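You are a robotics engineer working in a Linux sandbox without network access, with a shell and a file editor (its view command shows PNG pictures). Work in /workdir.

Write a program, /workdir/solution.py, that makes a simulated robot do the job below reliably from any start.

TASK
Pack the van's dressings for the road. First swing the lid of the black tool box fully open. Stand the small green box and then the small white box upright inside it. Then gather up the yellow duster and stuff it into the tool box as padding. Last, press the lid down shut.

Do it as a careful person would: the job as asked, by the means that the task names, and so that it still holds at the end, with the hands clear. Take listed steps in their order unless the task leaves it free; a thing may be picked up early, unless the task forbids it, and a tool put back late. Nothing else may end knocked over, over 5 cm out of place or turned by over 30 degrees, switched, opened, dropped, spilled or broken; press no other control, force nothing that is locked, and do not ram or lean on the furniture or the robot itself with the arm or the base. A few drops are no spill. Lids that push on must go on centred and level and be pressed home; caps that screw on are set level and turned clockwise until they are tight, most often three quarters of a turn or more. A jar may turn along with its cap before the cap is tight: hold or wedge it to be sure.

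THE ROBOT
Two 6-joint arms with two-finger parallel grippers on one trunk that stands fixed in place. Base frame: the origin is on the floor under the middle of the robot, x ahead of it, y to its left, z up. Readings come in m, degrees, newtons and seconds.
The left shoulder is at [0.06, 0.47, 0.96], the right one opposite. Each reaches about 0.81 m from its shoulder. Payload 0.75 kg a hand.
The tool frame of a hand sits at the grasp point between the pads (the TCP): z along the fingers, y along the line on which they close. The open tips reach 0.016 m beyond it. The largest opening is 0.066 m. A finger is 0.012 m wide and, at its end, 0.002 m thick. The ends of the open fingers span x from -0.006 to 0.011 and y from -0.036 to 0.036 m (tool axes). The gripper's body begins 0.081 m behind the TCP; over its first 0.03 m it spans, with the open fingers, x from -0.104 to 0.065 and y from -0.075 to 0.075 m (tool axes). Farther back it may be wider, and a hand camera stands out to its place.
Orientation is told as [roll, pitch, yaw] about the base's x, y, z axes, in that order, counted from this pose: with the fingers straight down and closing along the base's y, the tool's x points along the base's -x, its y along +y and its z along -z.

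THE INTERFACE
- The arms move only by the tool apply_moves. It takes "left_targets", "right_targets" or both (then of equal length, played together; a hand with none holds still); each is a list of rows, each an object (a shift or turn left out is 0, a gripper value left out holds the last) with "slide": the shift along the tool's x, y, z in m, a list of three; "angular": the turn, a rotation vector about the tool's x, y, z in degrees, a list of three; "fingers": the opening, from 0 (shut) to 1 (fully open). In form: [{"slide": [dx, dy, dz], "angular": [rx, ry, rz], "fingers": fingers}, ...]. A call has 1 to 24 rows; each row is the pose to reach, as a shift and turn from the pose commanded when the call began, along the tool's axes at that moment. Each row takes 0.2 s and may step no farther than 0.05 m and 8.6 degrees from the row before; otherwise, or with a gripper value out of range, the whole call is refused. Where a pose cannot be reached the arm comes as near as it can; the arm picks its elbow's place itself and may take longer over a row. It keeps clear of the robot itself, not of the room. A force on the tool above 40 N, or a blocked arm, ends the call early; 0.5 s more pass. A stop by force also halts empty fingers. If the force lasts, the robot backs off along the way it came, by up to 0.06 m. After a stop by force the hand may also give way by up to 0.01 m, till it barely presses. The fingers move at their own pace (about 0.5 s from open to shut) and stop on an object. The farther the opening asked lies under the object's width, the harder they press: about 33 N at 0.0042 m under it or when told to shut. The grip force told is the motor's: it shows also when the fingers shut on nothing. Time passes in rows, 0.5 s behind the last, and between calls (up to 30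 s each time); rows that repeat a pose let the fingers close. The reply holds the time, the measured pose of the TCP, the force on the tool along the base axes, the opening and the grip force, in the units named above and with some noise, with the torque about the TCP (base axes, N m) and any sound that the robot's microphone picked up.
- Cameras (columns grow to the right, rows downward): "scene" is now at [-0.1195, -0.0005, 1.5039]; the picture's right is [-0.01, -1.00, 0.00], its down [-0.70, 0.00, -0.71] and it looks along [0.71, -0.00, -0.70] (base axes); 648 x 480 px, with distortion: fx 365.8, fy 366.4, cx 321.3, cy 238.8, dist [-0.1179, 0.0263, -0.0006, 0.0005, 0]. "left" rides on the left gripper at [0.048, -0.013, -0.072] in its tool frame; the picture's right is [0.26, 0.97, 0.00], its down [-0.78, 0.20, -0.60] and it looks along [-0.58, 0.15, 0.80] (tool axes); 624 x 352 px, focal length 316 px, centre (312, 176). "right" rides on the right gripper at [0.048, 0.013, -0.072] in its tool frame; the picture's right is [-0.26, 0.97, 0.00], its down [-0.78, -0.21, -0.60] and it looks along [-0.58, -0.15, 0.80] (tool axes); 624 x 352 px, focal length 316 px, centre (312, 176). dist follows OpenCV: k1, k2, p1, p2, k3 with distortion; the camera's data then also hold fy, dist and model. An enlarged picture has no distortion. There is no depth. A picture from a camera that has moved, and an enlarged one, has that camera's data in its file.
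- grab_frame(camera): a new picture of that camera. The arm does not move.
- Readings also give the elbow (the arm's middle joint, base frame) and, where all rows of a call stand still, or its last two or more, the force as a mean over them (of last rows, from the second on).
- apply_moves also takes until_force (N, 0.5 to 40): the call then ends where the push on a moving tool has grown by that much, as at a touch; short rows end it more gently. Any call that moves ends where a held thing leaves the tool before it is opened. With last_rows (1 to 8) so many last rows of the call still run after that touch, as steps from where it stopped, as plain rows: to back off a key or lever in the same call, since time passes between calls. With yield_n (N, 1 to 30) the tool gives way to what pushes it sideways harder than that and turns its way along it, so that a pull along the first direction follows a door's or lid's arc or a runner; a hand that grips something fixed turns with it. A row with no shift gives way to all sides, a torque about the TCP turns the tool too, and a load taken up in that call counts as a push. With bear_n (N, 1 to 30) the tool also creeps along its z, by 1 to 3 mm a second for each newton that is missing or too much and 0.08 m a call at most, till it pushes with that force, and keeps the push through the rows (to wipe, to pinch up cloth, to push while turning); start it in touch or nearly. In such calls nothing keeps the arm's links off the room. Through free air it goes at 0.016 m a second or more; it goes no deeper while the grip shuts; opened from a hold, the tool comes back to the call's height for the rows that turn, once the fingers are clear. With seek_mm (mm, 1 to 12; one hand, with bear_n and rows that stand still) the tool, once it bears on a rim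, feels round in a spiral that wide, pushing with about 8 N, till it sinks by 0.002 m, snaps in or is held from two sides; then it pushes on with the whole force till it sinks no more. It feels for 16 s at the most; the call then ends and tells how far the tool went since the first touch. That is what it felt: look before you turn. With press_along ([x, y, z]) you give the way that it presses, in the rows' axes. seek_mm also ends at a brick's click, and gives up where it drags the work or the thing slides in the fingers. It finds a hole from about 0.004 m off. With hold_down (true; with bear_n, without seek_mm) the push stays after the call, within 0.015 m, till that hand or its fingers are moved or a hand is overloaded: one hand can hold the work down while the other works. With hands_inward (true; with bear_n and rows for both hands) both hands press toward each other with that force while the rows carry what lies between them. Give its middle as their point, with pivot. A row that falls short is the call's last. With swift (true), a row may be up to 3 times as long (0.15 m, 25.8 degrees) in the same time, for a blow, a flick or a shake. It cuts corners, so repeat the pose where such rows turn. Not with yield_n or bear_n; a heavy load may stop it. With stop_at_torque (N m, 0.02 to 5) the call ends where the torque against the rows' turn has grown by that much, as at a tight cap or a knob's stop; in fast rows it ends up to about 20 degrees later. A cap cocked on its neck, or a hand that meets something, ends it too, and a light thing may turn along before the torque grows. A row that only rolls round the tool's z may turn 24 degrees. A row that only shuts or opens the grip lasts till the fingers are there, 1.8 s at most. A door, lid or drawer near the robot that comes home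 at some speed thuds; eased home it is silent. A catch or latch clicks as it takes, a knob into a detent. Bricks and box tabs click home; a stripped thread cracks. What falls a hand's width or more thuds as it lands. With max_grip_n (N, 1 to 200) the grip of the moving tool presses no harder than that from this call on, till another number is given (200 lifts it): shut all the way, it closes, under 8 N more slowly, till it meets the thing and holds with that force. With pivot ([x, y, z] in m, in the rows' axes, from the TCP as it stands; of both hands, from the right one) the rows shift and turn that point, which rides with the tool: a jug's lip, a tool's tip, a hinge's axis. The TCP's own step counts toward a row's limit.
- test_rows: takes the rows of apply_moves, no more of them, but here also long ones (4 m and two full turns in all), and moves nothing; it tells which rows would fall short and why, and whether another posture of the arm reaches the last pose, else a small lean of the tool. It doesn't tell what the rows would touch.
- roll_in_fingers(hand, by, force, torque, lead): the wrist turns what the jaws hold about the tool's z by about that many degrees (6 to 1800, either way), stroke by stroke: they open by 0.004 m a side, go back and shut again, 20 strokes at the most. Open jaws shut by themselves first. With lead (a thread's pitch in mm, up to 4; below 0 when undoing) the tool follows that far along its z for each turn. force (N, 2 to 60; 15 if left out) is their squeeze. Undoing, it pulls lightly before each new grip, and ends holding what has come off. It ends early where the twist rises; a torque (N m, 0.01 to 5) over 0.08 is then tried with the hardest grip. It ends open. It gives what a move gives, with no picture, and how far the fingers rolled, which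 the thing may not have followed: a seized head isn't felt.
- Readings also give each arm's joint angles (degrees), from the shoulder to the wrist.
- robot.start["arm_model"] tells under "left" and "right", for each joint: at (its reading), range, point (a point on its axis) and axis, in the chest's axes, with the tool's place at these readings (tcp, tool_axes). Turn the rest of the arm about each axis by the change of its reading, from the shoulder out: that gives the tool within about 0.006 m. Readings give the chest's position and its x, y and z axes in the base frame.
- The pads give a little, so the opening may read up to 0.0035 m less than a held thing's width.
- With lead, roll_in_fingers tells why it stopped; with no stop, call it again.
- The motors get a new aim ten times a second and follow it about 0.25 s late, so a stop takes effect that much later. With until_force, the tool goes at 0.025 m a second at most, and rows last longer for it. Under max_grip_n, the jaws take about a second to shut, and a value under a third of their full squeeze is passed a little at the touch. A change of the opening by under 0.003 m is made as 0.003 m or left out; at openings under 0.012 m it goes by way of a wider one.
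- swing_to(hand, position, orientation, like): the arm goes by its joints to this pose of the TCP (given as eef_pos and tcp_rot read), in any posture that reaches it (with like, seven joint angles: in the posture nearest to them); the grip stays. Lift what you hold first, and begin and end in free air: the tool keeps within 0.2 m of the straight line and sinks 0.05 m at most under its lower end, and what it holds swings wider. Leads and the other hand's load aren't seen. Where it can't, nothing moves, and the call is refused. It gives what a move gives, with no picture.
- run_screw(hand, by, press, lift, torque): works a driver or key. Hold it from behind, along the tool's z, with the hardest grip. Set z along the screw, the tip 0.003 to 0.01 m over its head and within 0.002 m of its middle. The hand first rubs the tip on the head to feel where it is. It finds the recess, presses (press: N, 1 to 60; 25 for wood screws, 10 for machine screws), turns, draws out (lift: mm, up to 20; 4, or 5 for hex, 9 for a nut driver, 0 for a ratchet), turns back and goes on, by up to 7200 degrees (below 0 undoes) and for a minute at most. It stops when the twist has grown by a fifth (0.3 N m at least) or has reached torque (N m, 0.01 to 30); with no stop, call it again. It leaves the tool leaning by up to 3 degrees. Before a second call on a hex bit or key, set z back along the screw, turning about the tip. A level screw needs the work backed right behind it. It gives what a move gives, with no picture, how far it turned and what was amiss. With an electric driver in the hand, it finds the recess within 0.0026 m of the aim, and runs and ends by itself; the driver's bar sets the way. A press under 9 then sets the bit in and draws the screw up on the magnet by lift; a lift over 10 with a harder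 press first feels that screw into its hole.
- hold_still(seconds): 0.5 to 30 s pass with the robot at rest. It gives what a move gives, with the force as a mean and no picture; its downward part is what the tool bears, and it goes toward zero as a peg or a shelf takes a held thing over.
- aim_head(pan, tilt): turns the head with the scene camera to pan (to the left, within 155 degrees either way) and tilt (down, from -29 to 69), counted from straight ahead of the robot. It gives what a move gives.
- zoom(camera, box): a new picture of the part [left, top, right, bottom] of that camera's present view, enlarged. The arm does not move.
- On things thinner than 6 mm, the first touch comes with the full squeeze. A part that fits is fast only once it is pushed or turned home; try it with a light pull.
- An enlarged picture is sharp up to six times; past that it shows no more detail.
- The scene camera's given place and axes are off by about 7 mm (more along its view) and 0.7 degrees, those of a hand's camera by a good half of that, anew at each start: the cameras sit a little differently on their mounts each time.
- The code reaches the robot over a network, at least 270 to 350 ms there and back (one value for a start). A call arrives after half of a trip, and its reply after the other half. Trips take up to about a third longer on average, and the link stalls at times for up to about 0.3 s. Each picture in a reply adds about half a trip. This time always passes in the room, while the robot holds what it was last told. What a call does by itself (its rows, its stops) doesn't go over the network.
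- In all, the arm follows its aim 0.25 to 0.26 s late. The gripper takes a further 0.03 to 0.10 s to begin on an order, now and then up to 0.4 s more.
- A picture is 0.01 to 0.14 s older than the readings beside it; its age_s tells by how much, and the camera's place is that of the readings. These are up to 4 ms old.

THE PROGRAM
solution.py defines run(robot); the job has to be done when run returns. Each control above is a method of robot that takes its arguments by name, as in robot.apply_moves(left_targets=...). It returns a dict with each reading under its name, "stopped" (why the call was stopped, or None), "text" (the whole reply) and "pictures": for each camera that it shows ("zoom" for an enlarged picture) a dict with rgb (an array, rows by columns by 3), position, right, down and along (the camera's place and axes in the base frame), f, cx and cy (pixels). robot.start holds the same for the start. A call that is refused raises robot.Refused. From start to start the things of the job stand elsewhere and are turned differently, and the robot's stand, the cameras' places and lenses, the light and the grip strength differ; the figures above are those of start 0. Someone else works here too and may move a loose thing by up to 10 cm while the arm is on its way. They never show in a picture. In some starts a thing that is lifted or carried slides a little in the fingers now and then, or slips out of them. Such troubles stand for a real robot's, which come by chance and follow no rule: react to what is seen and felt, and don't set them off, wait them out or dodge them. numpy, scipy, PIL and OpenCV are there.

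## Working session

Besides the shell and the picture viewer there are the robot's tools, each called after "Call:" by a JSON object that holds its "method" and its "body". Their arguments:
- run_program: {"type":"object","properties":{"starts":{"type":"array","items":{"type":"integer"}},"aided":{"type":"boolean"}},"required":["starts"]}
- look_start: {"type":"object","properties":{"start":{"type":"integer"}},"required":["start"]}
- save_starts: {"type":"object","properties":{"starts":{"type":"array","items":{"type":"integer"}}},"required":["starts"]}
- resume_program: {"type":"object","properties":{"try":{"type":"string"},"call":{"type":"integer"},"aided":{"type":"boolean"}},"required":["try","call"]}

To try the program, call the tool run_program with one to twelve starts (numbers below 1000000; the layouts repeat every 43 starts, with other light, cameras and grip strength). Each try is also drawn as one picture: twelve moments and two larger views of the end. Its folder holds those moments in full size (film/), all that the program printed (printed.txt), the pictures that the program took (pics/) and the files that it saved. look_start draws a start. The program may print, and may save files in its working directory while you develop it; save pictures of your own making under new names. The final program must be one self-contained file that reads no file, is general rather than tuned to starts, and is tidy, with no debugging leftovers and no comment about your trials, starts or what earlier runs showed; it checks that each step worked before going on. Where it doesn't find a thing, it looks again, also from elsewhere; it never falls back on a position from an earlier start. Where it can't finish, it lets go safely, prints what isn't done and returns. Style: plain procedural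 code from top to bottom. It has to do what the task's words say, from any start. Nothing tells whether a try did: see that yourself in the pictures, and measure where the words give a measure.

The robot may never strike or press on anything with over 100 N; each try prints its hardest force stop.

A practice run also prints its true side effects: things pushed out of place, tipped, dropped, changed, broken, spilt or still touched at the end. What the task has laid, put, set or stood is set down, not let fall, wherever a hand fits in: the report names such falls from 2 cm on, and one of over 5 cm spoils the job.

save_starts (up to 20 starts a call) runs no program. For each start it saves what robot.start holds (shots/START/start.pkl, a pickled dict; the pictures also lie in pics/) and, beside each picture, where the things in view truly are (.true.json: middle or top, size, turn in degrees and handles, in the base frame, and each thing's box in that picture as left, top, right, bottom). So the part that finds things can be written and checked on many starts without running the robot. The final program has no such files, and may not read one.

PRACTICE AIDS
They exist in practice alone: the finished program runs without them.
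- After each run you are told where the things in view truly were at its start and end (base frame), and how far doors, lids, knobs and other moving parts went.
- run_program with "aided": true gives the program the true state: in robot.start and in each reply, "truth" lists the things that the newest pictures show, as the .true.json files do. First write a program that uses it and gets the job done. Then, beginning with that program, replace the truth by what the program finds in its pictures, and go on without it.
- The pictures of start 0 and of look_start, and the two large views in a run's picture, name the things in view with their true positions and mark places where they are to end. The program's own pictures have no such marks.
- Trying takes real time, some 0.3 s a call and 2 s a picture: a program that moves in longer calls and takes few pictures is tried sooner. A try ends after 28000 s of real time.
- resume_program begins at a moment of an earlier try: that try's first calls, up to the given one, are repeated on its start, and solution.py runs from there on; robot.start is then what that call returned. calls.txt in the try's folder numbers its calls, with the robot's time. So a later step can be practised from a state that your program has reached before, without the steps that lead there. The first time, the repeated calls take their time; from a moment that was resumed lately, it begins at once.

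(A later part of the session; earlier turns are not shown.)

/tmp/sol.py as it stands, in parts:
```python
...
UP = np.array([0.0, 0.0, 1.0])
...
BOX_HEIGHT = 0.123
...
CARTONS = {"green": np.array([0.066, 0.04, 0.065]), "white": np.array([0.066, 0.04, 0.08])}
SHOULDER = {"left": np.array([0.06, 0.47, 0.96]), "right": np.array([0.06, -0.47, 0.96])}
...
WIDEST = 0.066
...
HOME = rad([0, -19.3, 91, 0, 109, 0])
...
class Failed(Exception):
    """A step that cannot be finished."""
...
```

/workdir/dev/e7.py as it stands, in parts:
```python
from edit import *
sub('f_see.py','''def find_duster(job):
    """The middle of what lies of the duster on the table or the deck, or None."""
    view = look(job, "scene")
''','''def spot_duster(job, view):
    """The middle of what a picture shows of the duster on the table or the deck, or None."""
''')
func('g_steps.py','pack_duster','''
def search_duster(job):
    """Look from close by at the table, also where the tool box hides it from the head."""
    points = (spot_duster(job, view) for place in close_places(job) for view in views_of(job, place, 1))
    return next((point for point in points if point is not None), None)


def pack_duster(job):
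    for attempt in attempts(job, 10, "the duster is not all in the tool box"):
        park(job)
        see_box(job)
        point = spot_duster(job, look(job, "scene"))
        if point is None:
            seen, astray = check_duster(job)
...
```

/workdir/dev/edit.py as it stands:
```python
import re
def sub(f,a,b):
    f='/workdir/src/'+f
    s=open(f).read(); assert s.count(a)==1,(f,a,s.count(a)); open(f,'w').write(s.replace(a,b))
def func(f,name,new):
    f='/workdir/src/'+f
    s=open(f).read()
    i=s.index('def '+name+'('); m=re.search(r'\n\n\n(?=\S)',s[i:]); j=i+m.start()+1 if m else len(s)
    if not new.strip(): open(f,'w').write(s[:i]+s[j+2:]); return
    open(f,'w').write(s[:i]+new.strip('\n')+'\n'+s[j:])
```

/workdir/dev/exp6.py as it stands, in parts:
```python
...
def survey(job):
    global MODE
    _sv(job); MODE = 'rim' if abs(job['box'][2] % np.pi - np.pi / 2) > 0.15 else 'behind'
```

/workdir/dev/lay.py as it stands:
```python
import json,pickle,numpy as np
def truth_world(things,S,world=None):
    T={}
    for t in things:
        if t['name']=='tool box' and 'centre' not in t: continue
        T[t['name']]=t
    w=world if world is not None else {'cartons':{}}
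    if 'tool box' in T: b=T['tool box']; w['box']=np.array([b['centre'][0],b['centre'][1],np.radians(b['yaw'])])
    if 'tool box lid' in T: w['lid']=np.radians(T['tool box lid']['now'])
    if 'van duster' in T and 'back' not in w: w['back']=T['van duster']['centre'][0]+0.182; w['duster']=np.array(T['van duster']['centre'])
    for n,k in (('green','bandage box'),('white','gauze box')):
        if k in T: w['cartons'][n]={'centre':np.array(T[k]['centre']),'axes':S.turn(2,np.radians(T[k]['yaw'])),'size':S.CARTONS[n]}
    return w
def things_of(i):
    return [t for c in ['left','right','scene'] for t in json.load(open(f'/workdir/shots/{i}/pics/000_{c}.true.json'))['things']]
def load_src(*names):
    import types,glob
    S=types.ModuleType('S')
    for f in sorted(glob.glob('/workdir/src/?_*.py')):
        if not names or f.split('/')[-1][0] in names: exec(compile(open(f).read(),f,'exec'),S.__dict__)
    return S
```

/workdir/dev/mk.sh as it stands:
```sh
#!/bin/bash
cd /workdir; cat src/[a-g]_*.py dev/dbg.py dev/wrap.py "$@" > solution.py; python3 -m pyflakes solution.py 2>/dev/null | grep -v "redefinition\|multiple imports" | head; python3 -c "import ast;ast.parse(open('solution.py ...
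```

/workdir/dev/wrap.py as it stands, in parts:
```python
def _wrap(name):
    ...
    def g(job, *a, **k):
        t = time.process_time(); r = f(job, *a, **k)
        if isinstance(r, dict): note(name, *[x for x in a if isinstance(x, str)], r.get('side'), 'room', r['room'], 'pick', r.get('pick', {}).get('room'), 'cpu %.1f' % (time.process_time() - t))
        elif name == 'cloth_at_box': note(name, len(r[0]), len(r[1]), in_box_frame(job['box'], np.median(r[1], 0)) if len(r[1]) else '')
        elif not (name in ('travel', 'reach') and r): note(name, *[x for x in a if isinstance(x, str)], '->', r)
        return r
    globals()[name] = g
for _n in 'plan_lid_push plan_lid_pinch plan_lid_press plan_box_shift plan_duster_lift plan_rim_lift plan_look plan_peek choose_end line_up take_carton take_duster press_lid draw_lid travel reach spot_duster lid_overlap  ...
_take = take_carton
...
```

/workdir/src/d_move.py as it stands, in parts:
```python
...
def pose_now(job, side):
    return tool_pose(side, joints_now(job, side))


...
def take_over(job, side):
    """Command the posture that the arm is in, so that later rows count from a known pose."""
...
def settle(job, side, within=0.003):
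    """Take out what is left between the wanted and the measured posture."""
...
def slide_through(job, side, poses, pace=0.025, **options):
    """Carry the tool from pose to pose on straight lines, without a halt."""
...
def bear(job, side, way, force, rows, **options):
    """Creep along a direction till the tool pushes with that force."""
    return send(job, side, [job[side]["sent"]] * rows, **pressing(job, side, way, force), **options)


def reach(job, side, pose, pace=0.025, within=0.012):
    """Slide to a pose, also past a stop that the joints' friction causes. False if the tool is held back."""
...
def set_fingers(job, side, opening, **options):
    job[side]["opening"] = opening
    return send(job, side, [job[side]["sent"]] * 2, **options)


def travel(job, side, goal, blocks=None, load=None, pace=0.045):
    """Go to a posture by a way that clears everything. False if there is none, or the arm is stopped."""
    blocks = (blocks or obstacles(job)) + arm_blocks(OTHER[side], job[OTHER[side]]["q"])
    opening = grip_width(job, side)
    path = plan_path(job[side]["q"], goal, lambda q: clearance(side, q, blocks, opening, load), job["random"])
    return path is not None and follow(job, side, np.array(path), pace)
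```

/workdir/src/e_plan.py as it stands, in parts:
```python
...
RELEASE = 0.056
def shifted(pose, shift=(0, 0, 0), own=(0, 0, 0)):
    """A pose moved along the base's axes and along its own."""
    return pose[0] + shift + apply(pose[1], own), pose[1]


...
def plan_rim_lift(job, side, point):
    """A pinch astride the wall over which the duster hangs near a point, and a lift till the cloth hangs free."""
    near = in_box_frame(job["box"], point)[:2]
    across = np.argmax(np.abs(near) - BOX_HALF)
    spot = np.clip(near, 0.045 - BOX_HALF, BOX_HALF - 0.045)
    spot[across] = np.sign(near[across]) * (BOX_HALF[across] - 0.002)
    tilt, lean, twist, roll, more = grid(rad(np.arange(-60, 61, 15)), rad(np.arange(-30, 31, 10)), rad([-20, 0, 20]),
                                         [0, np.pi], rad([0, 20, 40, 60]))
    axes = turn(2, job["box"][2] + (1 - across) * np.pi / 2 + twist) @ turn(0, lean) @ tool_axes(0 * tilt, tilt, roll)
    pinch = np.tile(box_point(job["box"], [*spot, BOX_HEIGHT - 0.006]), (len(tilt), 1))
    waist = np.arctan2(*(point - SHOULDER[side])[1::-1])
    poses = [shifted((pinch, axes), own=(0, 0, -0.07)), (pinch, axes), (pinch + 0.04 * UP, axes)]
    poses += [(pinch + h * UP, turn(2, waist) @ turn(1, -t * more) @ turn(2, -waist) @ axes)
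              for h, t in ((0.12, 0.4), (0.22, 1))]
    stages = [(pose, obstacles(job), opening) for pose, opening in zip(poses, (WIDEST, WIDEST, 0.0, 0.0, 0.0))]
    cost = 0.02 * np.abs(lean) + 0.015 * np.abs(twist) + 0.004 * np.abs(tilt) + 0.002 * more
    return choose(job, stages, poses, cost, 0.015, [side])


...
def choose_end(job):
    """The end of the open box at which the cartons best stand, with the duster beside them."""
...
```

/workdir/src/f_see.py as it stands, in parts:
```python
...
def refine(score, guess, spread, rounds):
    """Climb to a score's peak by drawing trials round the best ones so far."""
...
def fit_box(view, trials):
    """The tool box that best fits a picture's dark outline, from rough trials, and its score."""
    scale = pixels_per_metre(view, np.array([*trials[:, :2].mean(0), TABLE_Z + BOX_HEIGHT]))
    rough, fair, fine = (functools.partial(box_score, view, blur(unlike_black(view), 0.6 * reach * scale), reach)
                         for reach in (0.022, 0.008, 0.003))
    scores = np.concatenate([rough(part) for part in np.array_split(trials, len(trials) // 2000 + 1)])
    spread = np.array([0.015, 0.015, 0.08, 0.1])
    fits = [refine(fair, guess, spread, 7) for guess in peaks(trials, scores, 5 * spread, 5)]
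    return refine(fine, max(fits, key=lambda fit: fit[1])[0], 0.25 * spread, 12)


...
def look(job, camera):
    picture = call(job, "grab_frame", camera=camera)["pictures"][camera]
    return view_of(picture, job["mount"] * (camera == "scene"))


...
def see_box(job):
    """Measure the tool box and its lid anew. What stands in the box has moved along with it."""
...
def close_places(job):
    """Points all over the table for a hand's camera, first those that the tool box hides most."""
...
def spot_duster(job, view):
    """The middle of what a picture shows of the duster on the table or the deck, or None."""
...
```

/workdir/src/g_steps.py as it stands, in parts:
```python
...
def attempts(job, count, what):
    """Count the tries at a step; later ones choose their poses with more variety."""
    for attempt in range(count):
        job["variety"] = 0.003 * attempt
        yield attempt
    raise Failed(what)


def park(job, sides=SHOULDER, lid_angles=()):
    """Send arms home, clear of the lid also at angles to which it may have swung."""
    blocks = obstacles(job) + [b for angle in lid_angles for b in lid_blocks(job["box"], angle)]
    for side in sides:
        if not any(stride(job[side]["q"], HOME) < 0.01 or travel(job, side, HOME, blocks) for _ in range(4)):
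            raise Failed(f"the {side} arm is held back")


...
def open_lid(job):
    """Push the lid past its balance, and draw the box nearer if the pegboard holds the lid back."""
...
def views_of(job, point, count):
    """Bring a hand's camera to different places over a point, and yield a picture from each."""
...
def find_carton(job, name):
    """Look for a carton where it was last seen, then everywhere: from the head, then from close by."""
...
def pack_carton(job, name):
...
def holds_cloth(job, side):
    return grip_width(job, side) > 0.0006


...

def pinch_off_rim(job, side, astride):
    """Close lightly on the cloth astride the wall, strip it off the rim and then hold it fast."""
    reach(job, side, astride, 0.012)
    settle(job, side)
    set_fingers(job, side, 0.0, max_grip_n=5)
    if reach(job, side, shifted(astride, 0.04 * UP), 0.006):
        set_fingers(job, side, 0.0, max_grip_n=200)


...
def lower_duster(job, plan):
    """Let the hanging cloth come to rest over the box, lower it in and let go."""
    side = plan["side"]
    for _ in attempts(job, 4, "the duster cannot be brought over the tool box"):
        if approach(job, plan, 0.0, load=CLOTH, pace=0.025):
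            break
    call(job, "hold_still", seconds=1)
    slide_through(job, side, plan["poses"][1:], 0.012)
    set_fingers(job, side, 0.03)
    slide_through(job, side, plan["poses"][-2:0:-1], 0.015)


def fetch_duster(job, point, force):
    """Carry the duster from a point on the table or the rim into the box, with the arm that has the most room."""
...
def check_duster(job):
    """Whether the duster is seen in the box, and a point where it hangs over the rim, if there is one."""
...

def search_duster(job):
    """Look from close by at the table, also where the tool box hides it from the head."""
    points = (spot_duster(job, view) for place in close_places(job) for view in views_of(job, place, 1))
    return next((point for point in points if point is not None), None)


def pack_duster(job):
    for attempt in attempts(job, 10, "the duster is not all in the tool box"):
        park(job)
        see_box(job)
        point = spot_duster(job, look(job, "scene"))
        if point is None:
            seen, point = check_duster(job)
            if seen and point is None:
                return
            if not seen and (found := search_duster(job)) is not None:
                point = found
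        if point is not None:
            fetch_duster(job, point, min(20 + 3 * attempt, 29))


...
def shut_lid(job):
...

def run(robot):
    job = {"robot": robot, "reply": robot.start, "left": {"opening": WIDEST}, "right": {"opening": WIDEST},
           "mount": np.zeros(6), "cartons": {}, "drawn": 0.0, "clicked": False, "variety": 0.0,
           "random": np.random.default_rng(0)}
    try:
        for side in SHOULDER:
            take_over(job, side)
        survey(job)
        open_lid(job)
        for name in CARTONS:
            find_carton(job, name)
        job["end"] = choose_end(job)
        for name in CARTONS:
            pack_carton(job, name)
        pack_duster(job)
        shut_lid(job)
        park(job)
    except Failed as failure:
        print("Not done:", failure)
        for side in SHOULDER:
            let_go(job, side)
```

Call:
{"method": "run_program", "body": {"starts": [170,119,137,135,164,155], "aided": true}}

```text
start 170: the program ran to its end; ended at 164 s after 72 calls; force stops 0; side effects: none; picture: runs/030_start170/film.png
truly, at the start (base frame, m): tool box lid middle [0.46, -0.088, 1.12], turned to 68.0 degrees (shut 0.0, open 105.0); bandage box middle [0.424, -0.259, 0.912], turned 84.0 degrees; tool box top [0.458, 0.017, 0.884], turned -179.0 degrees; gauze box middle [0.384, -0.364, 0.92], turned 0.0 degrees; van duster middle [0.473, 0.4, 0.881], its own corners [[0.284, 0.496, 0.882], [0.296, 0.294, 0.881], [0.654, 0.31, 0.881], [0.643, 0.512, 0.881]], 100% lying open; tool box middle [0.458, 0.017, 0.941], turned -179.0 degrees; torch middle [0.42, 0.6, 0.902], turned -70.0 degrees; loading list board middle [0.641, 0.45, 1.242], turned -90.0 degrees; gate key middle [0.641, -0.355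, 1.25], turned -90.0 degrees; daily check board middle [0.641, 0.65, 1.242], turned -90.0 degrees; kiosk key middle [0.641, -0.28, 1.25], turned -90.0 degrees; cleaning list board middle [0.641, 0.25, 1.242], turned -90.0 degrees; ramp key middle [0.641, -0.205, 1.25], turned -90.0 degrees
truly, at the end (base frame, m): tool box lid middle [0.456, -0.15, 1.097], turned to 105.0 degrees (shut 0.0, open 105.0); bandage box middle [0.424, -0.259, 0.912], turned 84.0 degrees; gauze box middle [0.384, -0.364, 0.92], turned 0.0 degrees; van duster middle [0.431, 0.016, 0.908], its own corners [[0.364, 0.06, 0.885], [0.376, 0.025, 0.891], [0.441, 0.04, 0.891], [0.38, -0.016, 0.892]], 18% lying open; tool box middle [0.458, 0.024, 0.942], turned 180.0 degrees; torch middle [0.42, 0.6, 0.902], turned -70.0 degrees; loading list board middle [0.641, 0.45, 1.242], turned -90.0 degrees; gate key middle [0.641, -0.355, 1.25], turned -90.0 degrees; daily check board middle [0.641, 0.65, 1.242], turned -90.0 degrees; kiosk key middle [0.641, -0.28, 1.25], turned -90.0 degrees; cleaning list board middle [0.641, 0.25, 1.242], turned -90.0 degrees; ramp key middle [0.641, -0.205, 1.25], turned -90.0 degrees
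truly, parts that move: tool box lid turns from 0 (shut) to 105 (open) degrees: 68 at the start, 68 to 105 on the way, 105 at the end

start 119: the program ran to its end; ended at 1495 s after 617 calls; force stops 0; side effects: van duster on the floor; picture: runs/030_start119/film.png
truly, at the start (base frame, m): tool box lid middle [0.513, 0.181, 1.12], turned to 68.0 degrees (shut 0.0, open 105.0); bandage box middle [0.5, -0.172, 0.912], turned 11.0 degrees; tool box top [0.496, 0.077, 0.884], turned -9.0 degrees; gauze box middle [0.422, -0.256, 0.92], turned -46.0 degrees; van duster middle [0.523, 0.45, 0.881], its own corners [[0.334, 0.546, 0.882], [0.346, 0.344, 0.881], [0.704, 0.36, 0.881], [0.693, 0.562, 0.881]], 100% lying open; tool box middle [0.496, 0.077, 0.941], turned -9.0 degrees; torch middle [0.47, 0.65, 0.902], turned -70.0 degrees; loading list board middle [0.691, 0.5, 1.242], turned -90.0 degrees; gate key middle [0.691, -0.305, 1.25], turned -90.0 degrees; cleaning list board middle [0.691, 0.3, 1.242], turned -90.0 degrees
truly, at the end (base frame, m): tool box lid middle [0.523, 0.25, 1.097], turned to 105.0 degrees (shut 0.0, open 105.0); bandage box middle [0.5, -0.172, 0.912], turned 11.0 degrees; tool box top [0.495, 0.077, 0.884], turned -9.0 degrees; gauze box middle [0.422, -0.256, 0.92], turned -46.0 degrees; tool box middle [0.495, 0.077, 0.941], turned -9.0 degrees; torch middle [0.47, 0.65, 0.902], turned -70.0 degrees; daily check board middle [0.691, 0.701, 1.242], turned -90.0 degrees; loading list board middle [0.691, 0.499, 1.242], turned -90.0 degrees; gate key middle [0.691, -0.305, 1.25], turned -90.0 degrees; cleaning list board middle [0.69, 0.325, 1.244], turned -72.0 degrees
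truly, parts that move: tool box lid turns from 0 (shut) to 105 (open) degrees: 68 at the start, 68 to 105 on the way, 105 at the end
Not done: the duster is not all in the tool box
spot_duster -> None

start 137: the program ran to its end; ended at 102 s after 49 calls; force stops 0; side effects: none; picture: runs/030_start137/film.png
truly, at the start (base frame, m): tool box lid middle [0.418, 0.092, 1.12], turned to 68.0 degrees (shut 0.0, open 105.0); bandage box middle [0.494, -0.302, 0.912], turned 175.0 degrees; gauze box middle [0.402, -0.267, 0.92], turned -50.0 degrees; van duster middle [0.523, 0.4, 0.881], its own corners [[0.334, 0.496, 0.882], [0.346, 0.294, 0.881], [0.704, 0.31, 0.881], [0.693, 0.512, 0.881]], 100% lying open; tool box middle [0.521, 0.071, 0.941], turned 78.0 degrees; torch middle [0.47, 0.6, 0.902], turned -70.0 degrees; loading list board middle [0.691, 0.45, 1.242], turned -90.0 degrees; gate key middle [0.691, -0.355, 1.25], turned -90.0 degrees; kiosk key middle [0.691, -0.28, 1.25], turned -90.0 degrees; daily check board middle [0.691, 0.65, 1.242], turned -90.0 degrees
truly, at the end (base frame, m): tool box lid middle [0.35, 0.106, 1.097], turned to 105.0 degrees (shut 0.0, open 105.0); bandage box middle [0.494, -0.302, 0.912], turned 175.0 degrees; tool box top [0.521, 0.071, 0.884], turned 78.0 degrees; gauze box middle [0.402, -0.267, 0.92], turned -50.0 degrees; van duster middle [0.556, 0.201, 0.9], its own corners [[0.472, 0.218, 0.898], [0.465, 0.26, 0.885], [0.636, 0.217, 0.896], [0.612, 0.244, 0.894]], 29% lying open; tool box middle [0.521, 0.071, 0.942], turned 78.0 degrees; torch middle [0.47, 0.6, 0.902], turned -70.0 degrees; loading list board middle [0.691, 0.45, 1.242], turned -90.0 degrees; gate key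 middle [0.691, -0.355, 1.25], turned -90.0 degrees; daily check board middle [0.691, 0.65, 1.242], turned -90.0 degrees; kiosk key middle [0.691, -0.28, 1.25], turned -90.0 degrees
truly, parts that move: tool box lid turns from 0 (shut) to 105 (open) degrees: 68 at the start, 68 to 105 on the way, 105 at the end

start 135: the program ran to its end; ended at 202 s after 82 calls; force stops 0; side effects: none; picture: runs/030_start135/film.png
truly, at the start (base frame, m): tool box lid middle [0.397, -0.065, 1.12], turned to 68.0 degrees (shut 0.0, open 105.0); bandage box middle [0.348, -0.142, 0.912], turned 53.0 degrees; tool box top [0.391, 0.04, 0.884], turned -177.0 degrees; gauze box middle [0.405, -0.308, 0.92], turned 141.0 degrees; van duster middle [0.423, 0.45, 0.881], its own corners [[0.234, 0.546, 0.882], [0.246, 0.344, 0.881], [0.604, 0.36, 0.881], [0.593, 0.562, 0.881]], 100% lying open; tool box middle [0.391, 0.04, 0.941], turned -177.0 degrees; loading list board middle [0.591, 0.5, 1.242], turned -90.0 degrees; torch middle [0.37, 0.65, 0.902], turned -70.0 degrees; gate key middle [0.591, -0.305, 1.25], turned -90.0 degrees; cleaning list board middle [0.591, 0.3, 1.242], turned -90.0 degrees; daily check board middle [0.591, 0.7, 1.242], turned -90.0 degrees; kiosk key middle [0.591, -0.23, 1.25], turned -90.0 degrees; ramp key middle [0.591, -0.155, 1.25], turned -90.0 degrees
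truly, at the end (base frame, m): tool box lid middle [0.4, -0.134, 1.097], turned to 105.0 degrees (shut 0.0, open 105.0); bandage box middle [0.348, -0.142, 0.912], turned 53.0 degrees; tool box top [0.39, 0.041, 0.884], turned -177.0 degrees; gauze box middle [0.405, -0.308, 0.92], turned 141.0 degrees; van duster middle [0.336, 0.036, 0.901], its own corners [[0.349, 0.071, 0.89], [0.308, 0.003, 0.903], [0.285, -0.001, 0.905], [0.344, 0.026, 0.885]], 21% lying open; tool box middle [0.39, 0.041, 0.942], turned -177.0 degrees; loading list board middle [0.591, 0.5, 1.242], turned -90.0 degrees; torch middle [0.37, 0.65, 0.902], turned -70.0 degrees; gate key middle [0.591, -0.305, 1.25], turned -90.0 degrees; cleaning list board middle [0.591, 0.3, 1.242], turned -90.0 degrees; daily check board middle [0.591, 0.7, 1.242], turned -90.0 degrees; kiosk key middle [0.591, -0.23, 1.25], turned -90.0 degrees; ramp key middle [0.591, -0.155, 1.25], turned -91.0 degrees
truly, parts that move: tool box lid turns from 0 (shut) to 105 (open) degrees: 68 at the start, 68 to 105 on the way, 105 at the end

start 164: the program ran to its end; ended at 155 s after 66 calls; force stops 0; side effects: none; picture: runs/030_start164/film.png
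truly, at the start (base frame, m): tool box lid middle [0.492, -0.079, 1.12], turned to 68.0 degrees (shut 0.0, open 105.0); bandage box middle [0.394, -0.209, 0.912], turned 61.0 degrees; tool box top [0.507, 0.025, 0.884], turned 172.0 degrees; gauze box middle [0.48, -0.24, 0.92], turned 35.0 degrees; van duster middle [0.523, 0.4, 0.881], its own corners [[0.334, 0.496, 0.882], [0.346, 0.294, 0.881], [0.704, 0.31, 0.881], [0.693, 0.512, 0.881]], 100% lying open; tool box middle [0.507, 0.025, 0.941], turned 172.0 degrees; torch middle [0.47, 0.6, 0.902], turned -70.0 degrees; loading list board middle [0.691, 0.45, 1.242], turned -90.0 degrees; gate key middle [0.691, -0.355, 1.25], turned -90.0 degrees; daily check board middle [0.691, 0.65, 1.242], turned -90.0 degrees; kiosk key middle [0.691, -0.28, 1.25], turned -90.0 degrees
truly, at the end (base frame, m): tool box lid middle [0.482, -0.147, 1.097], turned to 105.0 degrees (shut 0.0, open 105.0); bandage box middle [0.394, -0.209, 0.912], turned 61.0 degrees; tool box top [0.506, 0.026, 0.884], turned 172.0 degrees; gauze box middle [0.48, -0.24, 0.92], turned 35.0 degrees; van duster middle [0.408, 0.035, 0.905], its own corners [[0.396, -0.009, 0.886], [0.463, 0.057, 0.92], [0.427, -0.019, 0.885], [0.382, 0.081, 0.885]], 19% lying open; tool box middle [0.506, 0.026, 0.942], turned 172.0 degrees; torch middle [0.47, 0.6, 0.902], turned -70.0 degrees; loading list board middle [0.691, 0.45, 1.242], turned -90.0 degrees; gate key middle [0.691, -0.355, 1.25], turned -90.0 degrees; kiosk key middle [0.691, -0.28, 1.25], turned -90.0 degrees; daily check board middle [0.691, 0.65, 1.242], turned -90.0 degrees
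truly, parts that move: tool box lid turns from 0 (shut) to 105 (open) degrees: 68 at the start, 68 to 105 on the way, 105 at the end

start 155: the program ran to its end; ended at 116 s after 49 calls; force stops 0; side effects: none; picture: runs/030_start155/film.png
truly, at the start (base frame, m): tool box lid middle [0.437, 0.126, 1.12], turned to 68.0 degrees (shut 0.0, open 105.0); bandage box middle [0.424, -0.432, 0.912], turned 17.0 degrees; tool box top [0.438, 0.021, 0.884], turned 0.0 degrees; gauze box middle [0.421, -0.323, 0.92], turned 175.0 degrees; van duster middle [0.473, 0.3, 0.881], its own corners [[0.284, 0.396, 0.882], [0.296, 0.194, 0.881], [0.654, 0.21, 0.881], [0.643, 0.412, 0.881]], 100% lying open; tool box middle [0.438, 0.021, 0.941], turned 0.0 degrees; torch middle [0.42, 0.5, 0.902], turned -70.0 degrees; gate key middle [0.641, -0.455, 1.25], turned -90.0 degrees; kiosk key middle [0.641, -0.38, 1.25], turned -90.0 degrees; daily check board middle [0.641, 0.55, 1.242], turned -90.0 degrees; loading list board middle [0.641, 0.35, 1.242], turned -90.0 degrees; ramp key middle [0.641, -0.305, 1.25], turned -90.0 degrees
truly, at the end (base frame, m): tool box lid middle [0.437, 0.195, 1.097], turned to 105.0 degrees (shut 0.0, open 105.0); bandage box middle [0.424, -0.432, 0.912], turned 17.0 degrees; tool box top [0.438, 0.02, 0.884], turned 0.0 degrees; gauze box middle [0.421, -0.323, 0.92], turned 175.0 degrees; van duster middle [0.301, 0.011, 0.903], its own corners [[0.262, 0.091, 0.887], [0.26, 0.08, 0.904], [0.359, 0.018, 0.924], [0.277, 0.009, 0.885]], 19% lying open; tool box middle [0.438, 0.02, 0.942], turned 0.0 degrees; torch middle [0.42, 0.5, 0.902], turned -70.0 degrees; gate key middle [0.641, -0.455,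 1.25], turned -90.0 degrees; kiosk key middle [0.641, -0.38, 1.25], turned -90.0 degrees; daily check board middle [0.641, 0.55, 1.242], turned -90.0 degrees; loading list board middle [0.641, 0.35, 1.242], turned -90.0 degrees; ramp key middle [0.641, -0.305, 1.25], turned -90.0 degrees
truly, parts that move: tool box lid turns from 0 (shut) to 105 (open) degrees: 68 at the start, 68 to 105 on the way, 105 at the end
```

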